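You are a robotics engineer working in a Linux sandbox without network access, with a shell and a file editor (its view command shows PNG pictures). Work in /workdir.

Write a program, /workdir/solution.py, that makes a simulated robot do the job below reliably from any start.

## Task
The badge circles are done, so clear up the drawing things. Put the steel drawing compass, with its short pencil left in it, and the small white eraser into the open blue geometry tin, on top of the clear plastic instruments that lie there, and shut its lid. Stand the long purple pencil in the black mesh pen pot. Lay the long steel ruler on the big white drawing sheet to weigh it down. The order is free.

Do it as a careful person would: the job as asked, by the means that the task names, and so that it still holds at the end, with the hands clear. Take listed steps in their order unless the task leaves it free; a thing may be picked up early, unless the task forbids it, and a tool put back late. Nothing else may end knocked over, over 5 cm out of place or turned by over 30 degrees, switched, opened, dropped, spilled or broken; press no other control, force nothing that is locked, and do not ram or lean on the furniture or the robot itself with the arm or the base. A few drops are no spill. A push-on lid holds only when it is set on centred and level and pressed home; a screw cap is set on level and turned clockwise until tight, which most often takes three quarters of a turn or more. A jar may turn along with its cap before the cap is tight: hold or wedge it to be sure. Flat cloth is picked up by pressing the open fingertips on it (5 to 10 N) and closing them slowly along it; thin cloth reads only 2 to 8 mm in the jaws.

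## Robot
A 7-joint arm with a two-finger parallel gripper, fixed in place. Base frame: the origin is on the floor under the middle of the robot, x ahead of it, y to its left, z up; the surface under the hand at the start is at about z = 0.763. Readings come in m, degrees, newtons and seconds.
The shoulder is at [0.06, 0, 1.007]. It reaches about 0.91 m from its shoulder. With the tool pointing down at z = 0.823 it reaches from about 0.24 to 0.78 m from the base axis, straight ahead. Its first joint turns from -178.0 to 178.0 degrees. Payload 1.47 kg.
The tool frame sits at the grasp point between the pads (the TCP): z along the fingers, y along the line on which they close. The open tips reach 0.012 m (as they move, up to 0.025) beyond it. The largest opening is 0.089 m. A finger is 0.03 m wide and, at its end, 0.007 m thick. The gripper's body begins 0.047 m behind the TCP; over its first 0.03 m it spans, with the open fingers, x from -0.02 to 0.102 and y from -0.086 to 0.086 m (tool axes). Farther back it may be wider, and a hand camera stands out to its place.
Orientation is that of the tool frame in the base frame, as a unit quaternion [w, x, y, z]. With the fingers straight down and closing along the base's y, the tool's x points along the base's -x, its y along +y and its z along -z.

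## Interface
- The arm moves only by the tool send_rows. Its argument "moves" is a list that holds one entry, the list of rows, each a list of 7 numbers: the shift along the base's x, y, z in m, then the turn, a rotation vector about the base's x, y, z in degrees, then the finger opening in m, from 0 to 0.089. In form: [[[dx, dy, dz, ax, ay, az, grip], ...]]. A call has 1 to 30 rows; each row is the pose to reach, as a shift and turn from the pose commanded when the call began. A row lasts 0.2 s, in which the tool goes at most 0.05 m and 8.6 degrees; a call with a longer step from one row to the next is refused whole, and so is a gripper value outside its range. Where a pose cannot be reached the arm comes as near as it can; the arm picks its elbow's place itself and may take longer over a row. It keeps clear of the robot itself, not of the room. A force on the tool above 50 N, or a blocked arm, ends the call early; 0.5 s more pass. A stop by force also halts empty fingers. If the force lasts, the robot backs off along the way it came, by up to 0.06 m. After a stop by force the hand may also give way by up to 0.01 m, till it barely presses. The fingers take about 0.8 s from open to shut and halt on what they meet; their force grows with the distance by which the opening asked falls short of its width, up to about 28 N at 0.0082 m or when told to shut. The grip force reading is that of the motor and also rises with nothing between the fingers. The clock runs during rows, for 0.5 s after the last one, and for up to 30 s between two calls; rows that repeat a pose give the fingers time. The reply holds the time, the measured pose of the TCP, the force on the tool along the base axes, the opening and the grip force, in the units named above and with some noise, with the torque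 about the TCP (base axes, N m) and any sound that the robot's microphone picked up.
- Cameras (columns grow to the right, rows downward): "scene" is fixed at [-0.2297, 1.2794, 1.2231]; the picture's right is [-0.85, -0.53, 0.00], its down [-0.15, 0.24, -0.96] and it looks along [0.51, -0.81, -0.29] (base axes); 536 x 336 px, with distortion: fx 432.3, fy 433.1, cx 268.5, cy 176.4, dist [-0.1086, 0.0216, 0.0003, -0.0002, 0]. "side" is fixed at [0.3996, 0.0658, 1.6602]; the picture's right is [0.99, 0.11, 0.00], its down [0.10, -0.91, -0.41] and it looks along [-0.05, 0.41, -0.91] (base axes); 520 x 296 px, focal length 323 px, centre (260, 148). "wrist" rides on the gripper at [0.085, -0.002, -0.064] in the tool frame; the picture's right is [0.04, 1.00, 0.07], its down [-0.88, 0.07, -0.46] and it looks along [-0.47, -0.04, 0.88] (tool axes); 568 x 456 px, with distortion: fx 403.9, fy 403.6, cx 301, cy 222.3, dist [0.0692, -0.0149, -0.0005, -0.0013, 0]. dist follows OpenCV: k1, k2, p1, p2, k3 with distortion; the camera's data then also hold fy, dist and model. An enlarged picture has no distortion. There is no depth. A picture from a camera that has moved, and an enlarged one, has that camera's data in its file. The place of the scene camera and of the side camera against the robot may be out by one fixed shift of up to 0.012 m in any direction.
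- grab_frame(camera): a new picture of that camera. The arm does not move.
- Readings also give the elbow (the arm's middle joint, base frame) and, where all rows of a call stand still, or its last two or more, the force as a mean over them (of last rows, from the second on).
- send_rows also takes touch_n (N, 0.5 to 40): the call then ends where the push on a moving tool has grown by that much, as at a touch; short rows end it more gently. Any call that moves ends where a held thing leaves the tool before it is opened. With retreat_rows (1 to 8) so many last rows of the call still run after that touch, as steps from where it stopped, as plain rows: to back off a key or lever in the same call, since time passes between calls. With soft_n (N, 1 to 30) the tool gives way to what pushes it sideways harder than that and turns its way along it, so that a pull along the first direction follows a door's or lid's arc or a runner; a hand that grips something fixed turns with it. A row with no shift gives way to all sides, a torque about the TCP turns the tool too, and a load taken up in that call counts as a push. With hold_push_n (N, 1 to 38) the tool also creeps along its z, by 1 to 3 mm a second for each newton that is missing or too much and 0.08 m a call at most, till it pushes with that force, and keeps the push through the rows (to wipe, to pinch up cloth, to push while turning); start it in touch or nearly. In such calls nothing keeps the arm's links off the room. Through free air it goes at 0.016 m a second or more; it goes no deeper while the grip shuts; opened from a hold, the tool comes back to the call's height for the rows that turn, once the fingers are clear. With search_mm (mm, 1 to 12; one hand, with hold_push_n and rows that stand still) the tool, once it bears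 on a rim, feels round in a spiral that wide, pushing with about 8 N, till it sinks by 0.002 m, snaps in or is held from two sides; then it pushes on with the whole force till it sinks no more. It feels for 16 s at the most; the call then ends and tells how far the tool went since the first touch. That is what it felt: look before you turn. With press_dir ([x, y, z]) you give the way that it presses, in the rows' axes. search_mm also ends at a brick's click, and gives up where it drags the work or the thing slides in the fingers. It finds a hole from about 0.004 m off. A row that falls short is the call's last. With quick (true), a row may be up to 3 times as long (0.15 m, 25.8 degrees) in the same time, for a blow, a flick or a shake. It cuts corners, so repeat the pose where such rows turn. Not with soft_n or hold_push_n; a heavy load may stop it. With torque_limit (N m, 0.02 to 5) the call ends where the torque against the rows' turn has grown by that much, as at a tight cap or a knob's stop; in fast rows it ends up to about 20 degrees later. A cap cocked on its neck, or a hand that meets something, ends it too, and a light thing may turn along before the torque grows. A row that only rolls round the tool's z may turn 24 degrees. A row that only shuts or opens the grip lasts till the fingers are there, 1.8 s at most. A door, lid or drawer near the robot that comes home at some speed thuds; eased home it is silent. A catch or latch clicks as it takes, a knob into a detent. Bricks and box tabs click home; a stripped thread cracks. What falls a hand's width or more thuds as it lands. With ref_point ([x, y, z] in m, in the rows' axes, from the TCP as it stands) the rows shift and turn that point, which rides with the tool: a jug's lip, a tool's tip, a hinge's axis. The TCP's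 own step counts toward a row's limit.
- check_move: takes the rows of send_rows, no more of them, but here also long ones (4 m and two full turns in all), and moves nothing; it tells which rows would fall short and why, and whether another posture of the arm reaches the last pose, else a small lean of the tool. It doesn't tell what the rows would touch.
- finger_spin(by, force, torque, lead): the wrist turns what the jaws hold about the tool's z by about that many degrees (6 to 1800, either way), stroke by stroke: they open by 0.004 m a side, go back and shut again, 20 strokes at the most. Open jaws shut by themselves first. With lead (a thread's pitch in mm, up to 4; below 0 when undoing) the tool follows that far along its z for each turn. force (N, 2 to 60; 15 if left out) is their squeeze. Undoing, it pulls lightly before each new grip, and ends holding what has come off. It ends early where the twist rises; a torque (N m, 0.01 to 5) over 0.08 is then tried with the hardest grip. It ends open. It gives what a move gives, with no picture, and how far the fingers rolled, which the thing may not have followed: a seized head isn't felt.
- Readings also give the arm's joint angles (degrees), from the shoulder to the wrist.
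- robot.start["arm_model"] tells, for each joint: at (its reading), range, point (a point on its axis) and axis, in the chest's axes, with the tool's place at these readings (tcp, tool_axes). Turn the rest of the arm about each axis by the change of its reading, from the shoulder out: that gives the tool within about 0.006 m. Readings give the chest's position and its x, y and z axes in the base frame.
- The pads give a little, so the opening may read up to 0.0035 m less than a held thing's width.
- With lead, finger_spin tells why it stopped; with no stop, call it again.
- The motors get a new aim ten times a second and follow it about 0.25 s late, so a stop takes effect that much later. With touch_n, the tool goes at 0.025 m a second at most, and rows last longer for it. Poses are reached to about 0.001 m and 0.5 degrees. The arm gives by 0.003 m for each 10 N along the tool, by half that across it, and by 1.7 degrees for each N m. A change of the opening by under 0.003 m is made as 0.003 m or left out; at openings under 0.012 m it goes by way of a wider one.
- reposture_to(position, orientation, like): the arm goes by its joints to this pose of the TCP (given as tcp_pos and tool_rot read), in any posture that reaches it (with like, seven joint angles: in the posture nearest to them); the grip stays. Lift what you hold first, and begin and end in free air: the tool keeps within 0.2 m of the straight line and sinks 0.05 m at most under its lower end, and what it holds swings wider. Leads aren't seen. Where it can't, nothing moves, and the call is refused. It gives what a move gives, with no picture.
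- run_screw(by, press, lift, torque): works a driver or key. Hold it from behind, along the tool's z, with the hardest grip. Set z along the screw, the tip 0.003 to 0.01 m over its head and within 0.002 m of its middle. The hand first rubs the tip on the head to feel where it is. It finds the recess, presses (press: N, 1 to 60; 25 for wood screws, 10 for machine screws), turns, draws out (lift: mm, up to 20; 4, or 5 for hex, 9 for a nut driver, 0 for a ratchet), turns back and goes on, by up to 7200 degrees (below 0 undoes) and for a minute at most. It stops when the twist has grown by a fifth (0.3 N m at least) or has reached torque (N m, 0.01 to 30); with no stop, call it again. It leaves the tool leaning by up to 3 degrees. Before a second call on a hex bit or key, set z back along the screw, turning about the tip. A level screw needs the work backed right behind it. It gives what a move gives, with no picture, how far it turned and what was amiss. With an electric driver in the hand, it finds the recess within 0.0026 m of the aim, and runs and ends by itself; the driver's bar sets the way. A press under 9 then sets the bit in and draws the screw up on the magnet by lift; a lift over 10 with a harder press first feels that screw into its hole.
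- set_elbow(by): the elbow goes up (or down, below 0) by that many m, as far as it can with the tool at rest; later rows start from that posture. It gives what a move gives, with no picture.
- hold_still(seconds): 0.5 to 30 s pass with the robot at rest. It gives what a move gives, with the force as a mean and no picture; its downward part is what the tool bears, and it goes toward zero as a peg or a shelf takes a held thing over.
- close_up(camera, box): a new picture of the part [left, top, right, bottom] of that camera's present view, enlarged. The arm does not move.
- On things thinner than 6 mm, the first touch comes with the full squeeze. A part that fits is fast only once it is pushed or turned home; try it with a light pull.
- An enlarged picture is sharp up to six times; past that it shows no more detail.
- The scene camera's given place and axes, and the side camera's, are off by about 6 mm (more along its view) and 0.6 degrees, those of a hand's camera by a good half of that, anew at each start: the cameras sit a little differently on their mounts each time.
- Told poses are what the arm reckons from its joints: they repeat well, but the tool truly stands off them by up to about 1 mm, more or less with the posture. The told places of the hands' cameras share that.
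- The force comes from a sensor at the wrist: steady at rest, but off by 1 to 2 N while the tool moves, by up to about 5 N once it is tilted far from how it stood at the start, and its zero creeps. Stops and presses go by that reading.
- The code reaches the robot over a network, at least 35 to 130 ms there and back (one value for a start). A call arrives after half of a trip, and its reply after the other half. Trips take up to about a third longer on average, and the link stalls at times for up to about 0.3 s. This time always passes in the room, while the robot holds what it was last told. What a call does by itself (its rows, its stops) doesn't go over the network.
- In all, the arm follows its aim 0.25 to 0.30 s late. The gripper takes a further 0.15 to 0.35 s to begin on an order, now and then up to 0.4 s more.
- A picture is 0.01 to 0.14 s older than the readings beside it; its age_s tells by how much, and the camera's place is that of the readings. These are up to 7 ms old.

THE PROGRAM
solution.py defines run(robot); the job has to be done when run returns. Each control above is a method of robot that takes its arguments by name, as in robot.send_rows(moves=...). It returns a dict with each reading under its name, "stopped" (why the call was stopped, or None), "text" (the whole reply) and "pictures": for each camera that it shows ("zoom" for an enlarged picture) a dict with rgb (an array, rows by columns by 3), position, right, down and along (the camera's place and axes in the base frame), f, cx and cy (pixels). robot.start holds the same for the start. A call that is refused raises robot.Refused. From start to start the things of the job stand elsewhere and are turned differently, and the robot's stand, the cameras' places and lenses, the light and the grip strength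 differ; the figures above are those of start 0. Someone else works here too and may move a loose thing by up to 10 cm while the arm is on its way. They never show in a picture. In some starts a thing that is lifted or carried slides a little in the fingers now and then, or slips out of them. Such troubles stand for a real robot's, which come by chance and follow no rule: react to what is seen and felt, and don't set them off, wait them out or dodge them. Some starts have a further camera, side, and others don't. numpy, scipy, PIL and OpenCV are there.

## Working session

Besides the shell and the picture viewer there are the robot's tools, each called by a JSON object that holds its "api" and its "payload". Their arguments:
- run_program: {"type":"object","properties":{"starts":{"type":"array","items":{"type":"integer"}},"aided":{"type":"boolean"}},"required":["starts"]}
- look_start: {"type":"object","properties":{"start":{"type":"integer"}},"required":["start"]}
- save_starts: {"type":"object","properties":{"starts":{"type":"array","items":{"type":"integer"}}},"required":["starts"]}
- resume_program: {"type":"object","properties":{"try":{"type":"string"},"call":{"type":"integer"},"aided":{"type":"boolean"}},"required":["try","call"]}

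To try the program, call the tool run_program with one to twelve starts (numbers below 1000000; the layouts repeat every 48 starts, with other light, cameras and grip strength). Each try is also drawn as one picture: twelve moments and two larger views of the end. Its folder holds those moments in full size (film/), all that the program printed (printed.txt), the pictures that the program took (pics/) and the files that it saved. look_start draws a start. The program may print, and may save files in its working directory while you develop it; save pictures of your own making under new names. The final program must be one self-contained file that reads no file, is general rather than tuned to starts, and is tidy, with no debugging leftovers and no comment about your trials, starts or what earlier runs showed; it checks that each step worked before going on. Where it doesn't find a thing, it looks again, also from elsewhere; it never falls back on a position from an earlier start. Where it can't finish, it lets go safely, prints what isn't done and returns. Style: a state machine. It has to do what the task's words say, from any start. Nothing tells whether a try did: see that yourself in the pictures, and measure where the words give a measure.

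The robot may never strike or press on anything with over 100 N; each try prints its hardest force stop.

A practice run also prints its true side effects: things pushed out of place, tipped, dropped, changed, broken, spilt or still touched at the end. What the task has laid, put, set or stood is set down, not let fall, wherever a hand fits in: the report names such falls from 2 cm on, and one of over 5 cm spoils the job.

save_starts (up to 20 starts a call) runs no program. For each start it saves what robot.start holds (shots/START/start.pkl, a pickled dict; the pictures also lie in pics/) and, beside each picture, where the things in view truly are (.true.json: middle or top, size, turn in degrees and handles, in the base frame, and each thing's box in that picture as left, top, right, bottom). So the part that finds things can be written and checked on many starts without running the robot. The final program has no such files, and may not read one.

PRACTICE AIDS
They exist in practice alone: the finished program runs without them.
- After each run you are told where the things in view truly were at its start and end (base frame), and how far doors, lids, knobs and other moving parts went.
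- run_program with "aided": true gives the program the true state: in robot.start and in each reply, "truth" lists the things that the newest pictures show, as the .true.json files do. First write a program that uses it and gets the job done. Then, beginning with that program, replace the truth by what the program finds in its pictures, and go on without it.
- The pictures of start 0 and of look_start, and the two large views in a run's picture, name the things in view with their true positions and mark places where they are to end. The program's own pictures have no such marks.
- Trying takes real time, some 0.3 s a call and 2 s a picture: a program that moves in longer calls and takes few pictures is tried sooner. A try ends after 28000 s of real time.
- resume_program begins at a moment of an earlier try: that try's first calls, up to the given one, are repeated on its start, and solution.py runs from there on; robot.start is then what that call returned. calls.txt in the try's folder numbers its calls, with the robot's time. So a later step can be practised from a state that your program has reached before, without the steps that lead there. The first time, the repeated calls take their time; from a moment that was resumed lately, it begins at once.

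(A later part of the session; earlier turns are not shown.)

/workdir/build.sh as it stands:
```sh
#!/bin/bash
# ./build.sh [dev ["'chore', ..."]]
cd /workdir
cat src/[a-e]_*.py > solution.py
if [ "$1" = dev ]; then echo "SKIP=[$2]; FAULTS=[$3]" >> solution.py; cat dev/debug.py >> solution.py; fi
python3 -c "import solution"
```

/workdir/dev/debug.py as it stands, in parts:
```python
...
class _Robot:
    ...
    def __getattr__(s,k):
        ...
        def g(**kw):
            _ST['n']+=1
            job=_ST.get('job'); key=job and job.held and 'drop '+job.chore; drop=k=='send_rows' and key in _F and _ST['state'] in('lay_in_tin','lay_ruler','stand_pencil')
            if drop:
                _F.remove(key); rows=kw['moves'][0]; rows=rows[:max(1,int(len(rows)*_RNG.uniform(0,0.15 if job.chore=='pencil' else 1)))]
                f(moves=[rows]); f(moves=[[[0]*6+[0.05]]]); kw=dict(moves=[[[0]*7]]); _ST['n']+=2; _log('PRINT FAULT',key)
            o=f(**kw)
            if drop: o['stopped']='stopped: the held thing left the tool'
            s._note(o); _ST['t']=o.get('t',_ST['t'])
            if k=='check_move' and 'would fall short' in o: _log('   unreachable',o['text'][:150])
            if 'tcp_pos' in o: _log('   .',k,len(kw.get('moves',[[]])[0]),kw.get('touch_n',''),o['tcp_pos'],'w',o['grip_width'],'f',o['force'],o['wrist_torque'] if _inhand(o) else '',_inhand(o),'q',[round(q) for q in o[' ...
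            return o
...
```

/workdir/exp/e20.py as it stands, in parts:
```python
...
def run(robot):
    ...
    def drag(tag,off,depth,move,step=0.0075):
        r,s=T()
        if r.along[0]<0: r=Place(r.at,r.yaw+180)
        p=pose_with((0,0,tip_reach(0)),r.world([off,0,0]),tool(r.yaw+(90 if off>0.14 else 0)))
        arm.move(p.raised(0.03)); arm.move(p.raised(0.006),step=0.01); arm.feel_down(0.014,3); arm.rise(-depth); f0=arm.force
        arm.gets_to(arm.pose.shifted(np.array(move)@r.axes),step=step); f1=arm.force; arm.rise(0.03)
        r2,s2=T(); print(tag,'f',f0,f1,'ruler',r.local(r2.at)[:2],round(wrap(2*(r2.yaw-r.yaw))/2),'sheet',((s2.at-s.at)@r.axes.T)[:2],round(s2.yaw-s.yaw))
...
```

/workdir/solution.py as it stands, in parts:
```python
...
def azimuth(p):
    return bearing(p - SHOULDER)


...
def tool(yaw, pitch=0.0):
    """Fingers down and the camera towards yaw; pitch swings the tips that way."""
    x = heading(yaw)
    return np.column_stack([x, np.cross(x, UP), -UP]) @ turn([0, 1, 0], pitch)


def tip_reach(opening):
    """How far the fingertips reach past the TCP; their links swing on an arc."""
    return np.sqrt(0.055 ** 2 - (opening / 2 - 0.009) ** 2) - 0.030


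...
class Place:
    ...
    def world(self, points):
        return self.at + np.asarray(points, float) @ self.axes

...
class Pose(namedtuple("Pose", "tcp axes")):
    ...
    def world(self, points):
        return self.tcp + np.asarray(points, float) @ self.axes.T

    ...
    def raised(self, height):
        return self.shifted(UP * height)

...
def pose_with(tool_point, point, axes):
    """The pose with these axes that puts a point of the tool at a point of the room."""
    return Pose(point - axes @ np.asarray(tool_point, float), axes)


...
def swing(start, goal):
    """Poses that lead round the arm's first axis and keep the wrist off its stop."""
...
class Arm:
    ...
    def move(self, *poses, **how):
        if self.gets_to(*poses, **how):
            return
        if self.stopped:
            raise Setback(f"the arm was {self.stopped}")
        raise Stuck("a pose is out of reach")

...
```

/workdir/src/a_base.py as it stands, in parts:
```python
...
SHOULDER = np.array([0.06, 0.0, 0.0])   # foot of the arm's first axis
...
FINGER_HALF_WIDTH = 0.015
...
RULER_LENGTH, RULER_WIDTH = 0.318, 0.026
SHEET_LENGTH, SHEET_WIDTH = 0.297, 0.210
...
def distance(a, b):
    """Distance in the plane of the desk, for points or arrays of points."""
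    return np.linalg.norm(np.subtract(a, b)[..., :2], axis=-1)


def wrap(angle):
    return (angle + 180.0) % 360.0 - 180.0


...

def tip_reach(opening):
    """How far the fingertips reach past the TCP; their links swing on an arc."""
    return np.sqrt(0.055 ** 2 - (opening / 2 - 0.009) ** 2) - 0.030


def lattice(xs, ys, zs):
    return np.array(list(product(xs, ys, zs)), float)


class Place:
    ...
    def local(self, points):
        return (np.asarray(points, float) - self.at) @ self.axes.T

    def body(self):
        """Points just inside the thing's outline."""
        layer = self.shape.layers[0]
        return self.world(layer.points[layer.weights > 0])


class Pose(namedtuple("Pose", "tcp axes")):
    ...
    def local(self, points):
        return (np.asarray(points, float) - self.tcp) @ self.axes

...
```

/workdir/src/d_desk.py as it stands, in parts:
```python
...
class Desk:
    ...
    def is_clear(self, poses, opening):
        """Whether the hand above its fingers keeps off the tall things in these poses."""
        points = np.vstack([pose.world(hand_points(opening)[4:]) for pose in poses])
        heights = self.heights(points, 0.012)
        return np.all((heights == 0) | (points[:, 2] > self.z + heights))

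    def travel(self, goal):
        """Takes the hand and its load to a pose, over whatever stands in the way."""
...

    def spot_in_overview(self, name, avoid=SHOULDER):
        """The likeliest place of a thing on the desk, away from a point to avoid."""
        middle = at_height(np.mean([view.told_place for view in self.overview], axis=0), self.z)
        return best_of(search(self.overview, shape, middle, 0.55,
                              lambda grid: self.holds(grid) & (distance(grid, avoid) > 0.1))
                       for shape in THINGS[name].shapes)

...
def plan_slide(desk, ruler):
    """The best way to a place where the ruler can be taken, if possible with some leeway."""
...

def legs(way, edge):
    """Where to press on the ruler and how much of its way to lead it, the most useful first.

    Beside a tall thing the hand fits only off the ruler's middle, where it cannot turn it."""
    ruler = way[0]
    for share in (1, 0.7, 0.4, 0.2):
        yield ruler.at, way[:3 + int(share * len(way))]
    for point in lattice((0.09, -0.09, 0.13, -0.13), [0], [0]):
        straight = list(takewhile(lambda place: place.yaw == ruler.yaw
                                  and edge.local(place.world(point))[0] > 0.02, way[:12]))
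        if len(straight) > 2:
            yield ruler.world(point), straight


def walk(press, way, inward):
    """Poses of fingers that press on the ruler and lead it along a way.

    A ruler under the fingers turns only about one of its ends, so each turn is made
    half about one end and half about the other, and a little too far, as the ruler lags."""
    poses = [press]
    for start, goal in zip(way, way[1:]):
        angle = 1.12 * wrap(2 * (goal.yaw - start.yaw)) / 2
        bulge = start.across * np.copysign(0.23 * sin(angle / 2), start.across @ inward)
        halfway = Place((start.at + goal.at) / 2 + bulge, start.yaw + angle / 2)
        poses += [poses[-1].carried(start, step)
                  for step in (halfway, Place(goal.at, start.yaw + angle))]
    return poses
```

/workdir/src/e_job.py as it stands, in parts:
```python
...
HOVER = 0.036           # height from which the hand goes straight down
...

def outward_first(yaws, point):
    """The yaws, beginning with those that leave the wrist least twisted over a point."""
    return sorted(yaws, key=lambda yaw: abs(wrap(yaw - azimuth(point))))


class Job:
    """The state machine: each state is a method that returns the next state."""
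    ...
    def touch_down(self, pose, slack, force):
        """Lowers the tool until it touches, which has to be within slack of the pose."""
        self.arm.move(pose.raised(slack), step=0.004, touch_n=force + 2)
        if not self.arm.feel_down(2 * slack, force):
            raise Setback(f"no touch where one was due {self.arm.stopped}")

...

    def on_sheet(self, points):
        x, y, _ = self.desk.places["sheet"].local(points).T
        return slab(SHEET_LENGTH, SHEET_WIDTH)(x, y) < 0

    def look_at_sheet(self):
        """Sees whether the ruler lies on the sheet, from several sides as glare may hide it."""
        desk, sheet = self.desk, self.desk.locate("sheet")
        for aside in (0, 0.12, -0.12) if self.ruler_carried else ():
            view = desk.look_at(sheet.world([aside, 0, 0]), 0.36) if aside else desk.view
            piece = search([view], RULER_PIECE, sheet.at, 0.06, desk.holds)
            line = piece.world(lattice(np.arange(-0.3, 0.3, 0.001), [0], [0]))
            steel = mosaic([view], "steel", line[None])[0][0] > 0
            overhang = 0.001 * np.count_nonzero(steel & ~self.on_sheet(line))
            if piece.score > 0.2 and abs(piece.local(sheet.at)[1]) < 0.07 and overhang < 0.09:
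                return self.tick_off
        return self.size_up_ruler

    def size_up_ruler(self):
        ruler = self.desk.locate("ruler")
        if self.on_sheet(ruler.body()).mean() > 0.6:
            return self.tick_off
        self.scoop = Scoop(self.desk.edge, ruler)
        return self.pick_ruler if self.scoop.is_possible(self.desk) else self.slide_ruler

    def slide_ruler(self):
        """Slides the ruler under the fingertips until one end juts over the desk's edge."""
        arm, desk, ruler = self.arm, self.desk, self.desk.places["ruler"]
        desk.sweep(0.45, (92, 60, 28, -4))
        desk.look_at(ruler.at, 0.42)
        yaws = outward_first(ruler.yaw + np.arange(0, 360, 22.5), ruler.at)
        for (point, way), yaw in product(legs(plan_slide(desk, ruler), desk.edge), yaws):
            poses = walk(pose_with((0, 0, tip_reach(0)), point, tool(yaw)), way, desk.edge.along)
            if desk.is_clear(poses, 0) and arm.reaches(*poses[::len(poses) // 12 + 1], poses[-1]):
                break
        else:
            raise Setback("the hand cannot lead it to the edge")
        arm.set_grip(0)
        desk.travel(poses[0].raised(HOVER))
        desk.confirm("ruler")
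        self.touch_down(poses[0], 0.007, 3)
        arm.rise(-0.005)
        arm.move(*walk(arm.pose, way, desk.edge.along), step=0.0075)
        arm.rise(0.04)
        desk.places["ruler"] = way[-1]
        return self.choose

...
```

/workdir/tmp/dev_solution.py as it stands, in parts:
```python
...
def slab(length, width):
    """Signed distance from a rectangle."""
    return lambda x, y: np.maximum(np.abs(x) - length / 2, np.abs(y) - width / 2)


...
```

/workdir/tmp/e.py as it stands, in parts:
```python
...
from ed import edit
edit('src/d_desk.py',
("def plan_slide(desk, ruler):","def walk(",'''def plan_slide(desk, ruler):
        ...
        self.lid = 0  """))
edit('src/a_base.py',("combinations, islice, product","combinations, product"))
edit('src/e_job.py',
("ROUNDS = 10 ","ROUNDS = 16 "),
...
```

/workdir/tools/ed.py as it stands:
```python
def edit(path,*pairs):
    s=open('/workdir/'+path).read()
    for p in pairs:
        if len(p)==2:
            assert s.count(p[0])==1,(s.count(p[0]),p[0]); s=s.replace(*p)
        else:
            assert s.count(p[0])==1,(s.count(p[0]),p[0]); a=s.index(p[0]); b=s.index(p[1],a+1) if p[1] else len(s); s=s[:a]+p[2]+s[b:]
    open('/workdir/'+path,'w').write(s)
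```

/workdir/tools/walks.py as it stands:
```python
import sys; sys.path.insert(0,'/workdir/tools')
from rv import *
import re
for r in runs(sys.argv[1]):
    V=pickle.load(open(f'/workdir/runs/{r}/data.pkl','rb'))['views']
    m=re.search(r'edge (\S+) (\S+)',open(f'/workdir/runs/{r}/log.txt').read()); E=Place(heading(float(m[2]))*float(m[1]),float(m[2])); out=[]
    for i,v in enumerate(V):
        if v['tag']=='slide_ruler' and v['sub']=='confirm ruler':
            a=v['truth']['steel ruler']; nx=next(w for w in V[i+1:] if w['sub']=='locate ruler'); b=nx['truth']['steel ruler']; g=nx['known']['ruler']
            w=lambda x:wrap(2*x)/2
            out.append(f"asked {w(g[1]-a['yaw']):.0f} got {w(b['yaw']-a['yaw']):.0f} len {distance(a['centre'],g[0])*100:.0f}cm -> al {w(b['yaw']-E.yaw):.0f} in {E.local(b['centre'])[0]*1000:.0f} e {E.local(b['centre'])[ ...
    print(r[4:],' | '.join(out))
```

{"api": "resume_program", "payload": {"try": "031_start144", "call": 252, "aided": true}}

```text
start 144: the program crashed; ended at 444 s after 2 calls; force stops 0; side effects: steel ruler was let fall 4 cm into its place; picture: runs/032_start144/film.png
truly, at the start (base frame, m): drawing compass middle [0.536, 0.48, 0.759], turned -65.0 degrees; geometry tin inside top [0.493, 0.249, 0.755], turned 129.0 degrees; eraser middle [0.607, 0.299, 0.759], turned 153.0 degrees; geometry tin lid middle [0.451, 0.215, 0.822], turned to 100.0 degrees (shut 0.0, open 115.0); long pencil middle [0.309, 0.416, 0.757], turned 167.0 degrees; steel ruler middle [0.33, 0.252, 0.754], turned 132.0 degrees; drawing sheet middle [0.394, 0.663, 0.753], its own corners [[0.216, 0.699, 0.753], [0.42, 0.483, 0.753], [0.573, 0.627, 0.753], [0.369, 0.843, 0.753]], 100% lying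 open; set square middle [0.46, 0.29, 0.756], turned 129.0 degrees; geometry tin middle [0.493, 0.249, 0.764], turned 129.0 degrees; compass head middle [0.497, 0.488, 0.759], turned to 11.8 degrees (shut 0.0, open 48.0); protractor middle [0.518, 0.219, 0.756], turned 131.0 degrees; short pencil middle [0.552, 0.474, 0.759], turned 11.0 degrees; compass needle leg middle [0.533, 0.502, 0.757], turned to 23.6 degrees (shut 6.0, open 90.0); compass clamp nut middle [0.57, 0.469, 0.759], turned to 0.0 degrees (shut 0.0, open 180.0); pen pot middle [0.127, 0.443, 0.802], turned -159.0 degrees
truly, at the end (base frame, m): drawing compass middle [0.482, 0.265, 0.762], turned -122.0 degrees; geometry tin inside top [0.494, 0.253, 0.755], turned 130.0 degrees; eraser middle [0.536, 0.206, 0.763], turned -140.0 degrees; geometry tin lid middle [0.496, 0.255, 0.776], turned to -0.0 degrees (shut 0.0, open 115.0); long pencil middle [0.309, 0.416, 0.757], turned 167.0 degrees; steel ruler middle [0.457, 0.562, 0.754], turned 167.0 degrees; drawing sheet middle [0.394, 0.662, 0.753], its own corners [[0.216, 0.698, 0.753], [0.42, 0.482, 0.753], [0.572, 0.627, 0.753], [0.369, 0.842, 0.753]], 100% lying open; sketch pen middle [0.709, 0.558, 0.758], turned 47.0 degrees; sketch pen middle [0.733, 0.576, 0.758], turned 42.0 degrees; sketch pen middle [0.764, 0.601, 0.758], turned 46.0 degrees; compass head middle [0.467, 0.302, 0.762], turned to 11.8 degrees (shut 0.0, open 48.0); set square middle [0.46, 0.293, 0.756], turned 130.0 degrees; compass needle leg middle [0.498, 0.278, 0.76], turned to 23.6 degrees (shut 6.0, open 90.0); geometry tin middle [0.494, 0.253, 0.764], turned 130.0 degrees; short pencil middle [0.485, 0.247, 0.762], turned -46.0 degrees; glue stick middle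 [0.838, 0.533, 0.796], turned -35.0 degrees
truly, parts that move: geometry tin lid turns from 0 (shut) to 115 (open) degrees: 100 at the start, -0 to 110.7 on the way, -0 at the end; compass head turns from 0 (shut) to 48 (open) degrees: 11.8 at the start, 11.8 to 11.8 on the way, 11.8 at the end; compass needle leg turns from 6 (shut) to 90 (open) degrees: 23.6 at the start, 23.6 to 23.6 on the way, 23.6 at the end; compass clamp nut turns from 0 (shut) to 180 (open) degrees: 0 at the start, 0 to 0 on the way, 0 at the end; left table drawer slides from 0 (shut) to 300 (open) mm: 0 at the start, 0 to 0 on the way, 0 at the end
Traceback (most recent call last):
  File "solution.py", line 1012, in run
    drag('end pull',0.15,0.003,[0.03,0,0])
    ~~~~^^^^^^^^^^^^^^^^^^^^^^^^^^^^^^^^^^
  File "solution.py", line 1009, in drag
    arm.move(p.raised(0.03)); arm.move(p.raised(0.006),step=0.01); arm.feel_down(0.014,3); arm.rise(-depth); f0=arm.force
    ~~~~~~~~^^^^^^^^^^^^^^^^
  File "solution.py", line 651, in move
    raise Stuck("a pose is out of reach")
<run_path>.Stuck: a pose is out of reach
```

```bash
cd /workdir && python3 - <<'E'
import sys; sys.path.insert(0,'tools')
from ed import edit
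edit('exp/e20.py',("p=pose_with((0,0,tip_reach(0)),r.world([off,0,0]),tool(r.yaw+(90 if off>0.14 else 0)))","q=r.world([off,0,0]); p=pose_with((-0.015*(off>0),0,tip_reach(0)),q,tool(azimuth(q),20*(off>0)))"),
("arm.move(p.raised(0.03)); arm.move(p.raised(0.006)","arm.move(*swing(arm.pose,p.raised(0.03))); arm.move(p.raised(0.006)"))
E
cat src/[a-d]_*.py exp/e20.py > solution.py
```

```text
(no output)
```

{"api": "resume_program", "payload": {"try": "031_start144", "call": 252, "aided": true}}

```text
start 144: the program ran to its end; ended at 524 s after 72 calls; force stops 0; side effects: none; picture: runs/033_start144/film.png
truly, at the start (base frame, m): drawing compass middle [0.536, 0.48, 0.759], turned -65.0 degrees; geometry tin inside top [0.493, 0.249, 0.755], turned 129.0 degrees; eraser middle [0.607, 0.299, 0.759], turned 153.0 degrees; geometry tin lid middle [0.451, 0.215, 0.822], turned to 100.0 degrees (shut 0.0, open 115.0); long pencil middle [0.309, 0.416, 0.757], turned 167.0 degrees; steel ruler middle [0.33, 0.252, 0.754], turned 132.0 degrees; drawing sheet middle [0.394, 0.663, 0.753], its own corners [[0.216, 0.699, 0.753], [0.42, 0.483, 0.753], [0.573, 0.627, 0.753], [0.369, 0.843, 0.753]], 100% lying open; set square middle [0.46, 0.29, 0.756], turned 129.0 degrees; geometry tin middle [0.493, 0.249, 0.764], turned 129.0 degrees; compass head middle [0.497, 0.488, 0.759], turned to 11.8 degrees (shut 0.0, open 48.0); protractor middle [0.518, 0.219, 0.756], turned 131.0 degrees; short pencil middle [0.552, 0.474, 0.759], turned 11.0 degrees; compass needle leg middle [0.533, 0.502, 0.757], turned to 23.6 degrees (shut 6.0, open 90.0); compass clamp nut middle [0.57, 0.469, 0.759], turned to 0.0 degrees (shut 0.0, open 180.0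); pen pot middle [0.127, 0.443, 0.802], turned -159.0 degrees
truly, at the end (base frame, m): geometry tin inside top [0.494, 0.253, 0.755], turned 130.0 degrees; geometry tin lid middle [0.496, 0.255, 0.776], turned to -0.0 degrees (shut 0.0, open 115.0); long pencil middle [0.309, 0.416, 0.757], turned 167.0 degrees; steel ruler middle [0.468, 0.58, 0.754], turned 169.0 degrees; drawing sheet middle [0.409, 0.701, 0.753], its own corners [[0.234, 0.751, 0.753], [0.421, 0.52, 0.753], [0.584, 0.652, 0.753], [0.397, 0.883, 0.753]], 100% lying open; sketch pen middle [0.709, 0.558, 0.758], turned 47.0 degrees; left table drawer middle [0.271, 0.529, 0.658], slid to 0.0 (shut 0.0, open 0.3); sketch pen middle [0.733, 0.576, 0.758], turned 42.0 degrees; sketch pen middle [0.764, 0.601, 0.758], turned 46.0 degrees; geometry tin middle [0.494, 0.253, 0.764], turned 130.0 degrees; pen pot middle [0.127, 0.443, 0.802], turned -159.0 degrees; paper offcut middle [0.239, 0.885, 0.753], its own corners [[0.226, 0.915, 0.753], [0.221, 0.858, 0.753], [0.252, 0.855, 0.753], [0.257, 0.913, 0.753]], 100% lying open; pin tin lid middle [0.86, 0.636, 0.774], turned to -0.0 degrees (shut 0.0, open 115.0); paper offcut middle [0.161, 0.829, 0.753], its own corners [[0.122, 0.83, 0.753], [0.192, 0.805, 0.753], [0.201, 0.827, 0.753], [0.13, 0.853, 0.753]], 100% lying open; pin tin middle [0.863, 0.638, 0.763], turned -57.0 degrees
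truly, parts that move: geometry tin lid turns from 0 (shut) to 115 (open) degrees: 100 at the start, -0 to 100 on the way, -0 at the end; compass head turns from 0 (shut) to 48 (open) degrees: 11.8 at the start, 11.8 to 11.8 on the way, 11.8 at the end; compass needle leg turns from 6 (shut) to 90 (open) degrees: 23.6 at the start, 23.6 to 23.6 on the way, 23.6 at the end; compass clamp nut turns from 0 (shut) to 180 (open) degrees: 0 at the start, 0 to 0 on the way, 0 at the end; left table drawer slides from 0 (shut) to 300 (open) mm: 0 at the start, 0 to 0 on the way, 0 at the end; pin tin lid turns from 0 (shut) to 115 (open) degrees: -0 at the start, -0 to -0 on the way, -0 at the end; glue stick knob turns from 0 (shut) to 180 (open) degrees: -0 at the start, -0 to -0 on the way, -0 at the end
end pull f [-0.4 -0.1  4.1] [-1.7  0.2  4. ] ruler [0.03  0.001] -1 sheet [0.    0.001] 0
end push f [-0.8 -0.4  4. ] [1.2 0.3 3.7] ruler [-0.029  0.   ] 0 sheet [-0.     0.002] 0
end side f [-0.9 -0.6  4. ] [-0.6 -1.   3.8] ruler [0.003 0.001] 11 sheet [-0.  0.] 0
0.12 side f [-0.7 -1.   4.1] [-0.1  0.5  4.2] ruler [-0.    -0.016] -6 sheet [0. 0.] 0
0.12 pull f [-1.  -1.   5.9] [-1.8  0.   5.2] ruler [0.031 0.003] 0 sheet [0.004 0.003] -2
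0.08 push f [-0.8 -0.3  6.1] [1.3 0.1 5.5] ruler [-0.029  0.002] -1 sheet [0.004 0.004] -2
mid light f [-0.7 -0.6  3.5] [-0.7 -1.   4.2] ruler [-0.     0.029] -2 sheet [0.001 0.031] -1
mid light f [-0.5 -0.6  3.7] [0.9 0.2 3.1] ruler [-0.03 -0.  ] 0 sheet [-0.029  0.001] 0
mid f [-0.2 -0.4  6.7] [-1.7  0.9  6.5] ruler [0.03 0.  ] 1 sheet [ 0.028 -0.   ] 1
```

```bash
cd /workdir && python3 - <<'E'
import sys; sys.path.insert(0,'tools')
from ed import edit
edit('src/d_desk.py',
('''    def spot_in_overview(self''','''    def off_sheet(self, points):
        """How far the points lie outside the drawing sheet; below zero on it."""
        x, y, _ = self.places["sheet"].local(points).T
        return slab(SHEET_LENGTH, SHEET_WIDTH)(x, y)

    def spot_in_overview(self'''),
('def legs(way, edge):','def walk(','''def legs(desk, way):
    """Where to press on the ruler and how much of its way to lead it, the most useful first.

    Pressed off its middle it cannot be turned, but that keeps the hand away from tall things
    and the load off the sheet, which would come along."""
    def is_firm(point):
        return desk.edge.local(point)[0] > 0.01 and desk.off_sheet(point) > RULER_WIDTH / 2

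    ruler = way[0]
    parts = [way[:3 + int(share * len(way))] for share in (1, 0.7, 0.4, 0.2)]
    straight = list(takewhile(lambda place: place.yaw == ruler.yaw, way[:10]))
    spots = list(lattice((0, 0.09, -0.09, 0.13, -0.13), [0], [0]))
    if desk.off_sheet(ruler.body()).min() < 0:
        spots.sort(key=lambda spot: -min(desk.off_sheet(ruler.world(spot)), 0.07))
    for spot in spots:
        for part in [straight] if spot.any() else parts:
            leg = list(takewhile(lambda place: is_firm(place.world(spot)), part))
            if len(leg) >= min(3, len(way)):
                yield ruler.world(spot), leg


def presses(point, yaw):
    """Poses of shut fingers that stand on a point: upright, or slanting where it is far off."""
    if distance(point, SHOULDER) > 0.69:
        return [pose_with((-FINGER_HALF_WIDTH, 0, tip_reach(0)), point, tool(azimuth(point), 22))]
    return [pose_with((0, 0, tip_reach(0)), point, tool(angle))
            for angle in outward_first(yaw + np.arange(0, 360, 22.5), point)]


'''))
of='''def outward_first(yaws, point):
    """The yaws, beginning with those that leave the wrist least twisted over a point."""
    return sorted(yaws, key=lambda yaw: abs(wrap(yaw - azimuth(point))))


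'''
edit('src/a_base.py',('def tip_reach(',of+'def tip_reach('))
edit('src/e_job.py',(of,''),
('    def on_sheet(self','    def look_at_sheet',''),
('steel & ~self.on_sheet(line)','steel & (desk.off_sheet(line) > 0)'),
('self.on_sheet(ruler.body()).mean() > 0.6','np.mean(self.desk.off_sheet(ruler.body()) < 0) > 0.6'),
('        yaws = outward_first(ruler.yaw + np','            if desk.is_clear(poses, 0)','''        options = ((press, leg) for point, leg in legs(desk, plan_slide(desk, ruler))
                   for press in presses(point, ruler.yaw))
        for press, way in options:
            poses = walk(press, way, desk.edge.along)
'''),
('desk.travel(poses[0].raised(HOVER))','desk.travel(press.raised(HOVER))'),
('self.touch_down(poses[0], 0.007, 3)','self.touch_down(press, 0.007, 3)'))
E
./build.sh dev "'compass','eraser','lid'" ""; grep -A3 'STATE lay_ruler' runs/031_start14[568]/log.txt | grep -v unreach | cut -c1-200 | head; grep -B3 'FAULT' runs/031_start145/log.txt | cut -c1-200
```

```text
runs/031_start145/log.txt:[159 303s] STATE lay_ruler ruler
runs/031_start145/log.txt-[163 303s] PRINT FAULT drop ruler
runs/031_start145/log.txt-[163 308s]    . send_rows 1  [0.2228, 0.2116, 0.8439] w 0.0 f [-0.3, 0.1, 0.1] [-0.02, -0.06, 0.0] in hand [74. 26. 78.] q [51, -35, -4, 172, 9, 38, 29] stopped: the held thi
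runs/031_start145/log.txt-[163 308s] PRINT ruler: the arm was stopped: the held thing left the tool
--
runs/031_start145/log.txt:[187 348s] STATE lay_ruler ruler
runs/031_start145/log.txt-[189 354s]    . send_rows 24  [0.3013, 0.6719, 0.8166] w 0.0007 f [-0.3, 0.2, -0.4] [-0.03, -0.02, -0.01] in hand [76. -1.  9.] q [94, 59, -41, 67, 43, 58, 63]  
runs/031_start145/log.txt-[190 355s]    . send_rows 2  [0.3016, 0.6715, 0.8167] w 0.0007 f [-0.3, 0.0, -0.5] [0.0, -0.01, -0.01] in hand [76. -0.  9.] q [94, 59, -41, 67, 43, 58, 63]  
runs/031_start145/log.txt-[191 355s]  confirm sheet at [0.3745 0.648 ] yaw 136 err 2.8mm 2d score 0.21 seen 0.21 known off 1
--
[158 300s]    . send_rows 1  [0.2248, 0.2001, 0.7733] w 0.0007 f [-2.6, 0.8, 11.0]   q [95, -43, -102, 174, 40, 21, -55]  
[159 303s]    . send_rows 13  [0.2233, 0.2119, 0.8218] w 0.0007 f [-0.3, 0.2, -0.5] [-0.03, -0.02, 0.0] in hand [75. -0.  5.] q [52, -30, -4, 173, 10, 32, 28]  
[159 303s] STATE lay_ruler ruler
[163 303s] PRINT FAULT drop ruler
```

{"api": "resume_program", "payload": {"try": "031_start144", "call": 252, "aided": true}}

```text
start 144: the program ran to its end; ended at 821 s after 220 calls; force stops 0; side effects: none; picture: runs/034_start144/film.png
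truly, at the start (base frame, m): drawing compass middle [0.536, 0.48, 0.759], turned -65.0 degrees; geometry tin inside top [0.493, 0.249, 0.755], turned 129.0 degrees; eraser middle [0.607, 0.299, 0.759], turned 153.0 degrees; geometry tin lid middle [0.451, 0.215, 0.822], turned to 100.0 degrees (shut 0.0, open 115.0); long pencil middle [0.309, 0.416, 0.757], turned 167.0 degrees; steel ruler middle [0.33, 0.252, 0.754], turned 132.0 degrees; drawing sheet middle [0.394, 0.663, 0.753], its own corners [[0.216, 0.699, 0.753], [0.42, 0.483, 0.753], [0.573, 0.627, 0.753], [0.369, 0.843, 0.753]], 100% lying open; set square middle [0.46, 0.29, 0.756], turned 129.0 degrees; geometry tin middle [0.493, 0.249, 0.764], turned 129.0 degrees; compass head middle [0.497, 0.488, 0.759], turned to 11.8 degrees (shut 0.0, open 48.0); protractor middle [0.518, 0.219, 0.756], turned 131.0 degrees; short pencil middle [0.552, 0.474, 0.759], turned 11.0 degrees; compass needle leg middle [0.533, 0.502, 0.757], turned to 23.6 degrees (shut 6.0, open 90.0); compass clamp nut middle [0.57, 0.469, 0.759], turned to 0.0 degrees (shut 0.0, open 180.0); pen pot middle [0.127, 0.443, 0.802], turned -159.0 degrees
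truly, at the end (base frame, m): geometry tin inside top [0.494, 0.253, 0.755], turned 130.0 degrees; geometry tin lid middle [0.496, 0.255, 0.776], turned to -0.0 degrees (shut 0.0, open 115.0); long pencil middle [0.105, 0.455, 0.834], turned 152.0 degrees; pen pot top [0.126, 0.444, 0.757], turned -159.0 degrees; steel ruler middle [0.394, 0.679, 0.754], turned 160.0 degrees; drawing sheet middle [0.391, 0.664, 0.754], its own corners [[0.212, 0.696, 0.753], [0.421, 0.484, 0.753], [0.57, 0.632, 0.754], [0.362, 0.843, 0.753]], 100% lying open; pen pot middle [0.126, 0.444, 0.802], turned -159.0 degrees; left table drawer middle [0.271, 0.529, 0.658], slid to 0.0 (shut 0.0, open 0.3)
truly, parts that move: geometry tin lid turns from 0 (shut) to 115 (open) degrees: 100 at the start, -0 to 100 on the way, -0 at the end; compass head turns from 0 (shut) to 48 (open) degrees: 11.8 at the start, 11.8 to 11.8 on the way, 11.8 at the end; compass needle leg turns from 6 (shut) to 90 (open) degrees: 23.6 at the start, 23.6 to 23.6 on the way, 23.6 at the end; compass clamp nut turns from 0 (shut) to 180 (open) degrees: 0 at the start, 0 to 0 on the way, 0 at the end; left table drawer slides from 0 (shut) to 300 (open) mm: 0 at the start, 0 to 0 on the way, 0 at the end; pin tin lid turns from 0 (shut) to 115 (open) degrees: -0 at the start, -0 to -0 on the way, -0 at the end
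```

```bash
cd /workdir && python3 tools/walks.py '034*'; python3 - <<'E'
import sys; sys.path.insert(0,'tools')
from ed import edit
edit('dev/debug.py',("_RNG.uniform(0,0.15 if job.chore=='pencil' else 1)","_RNG.uniform(*{'pencil':(0,0.15),'ruler':(0.4,0.8)}.get(job.chore,(0,1)))"))
E
./build.sh dev "" "'drop ruler'"
```

```text
start144 asked -0 got -5 len 11cm -> al -63 in 292 e 1 | asked 0 got 0 len 5cm -> al -63 in 253 e 3 | asked 33 got 33 len 45cm -> al -30 in 40 e 42
```

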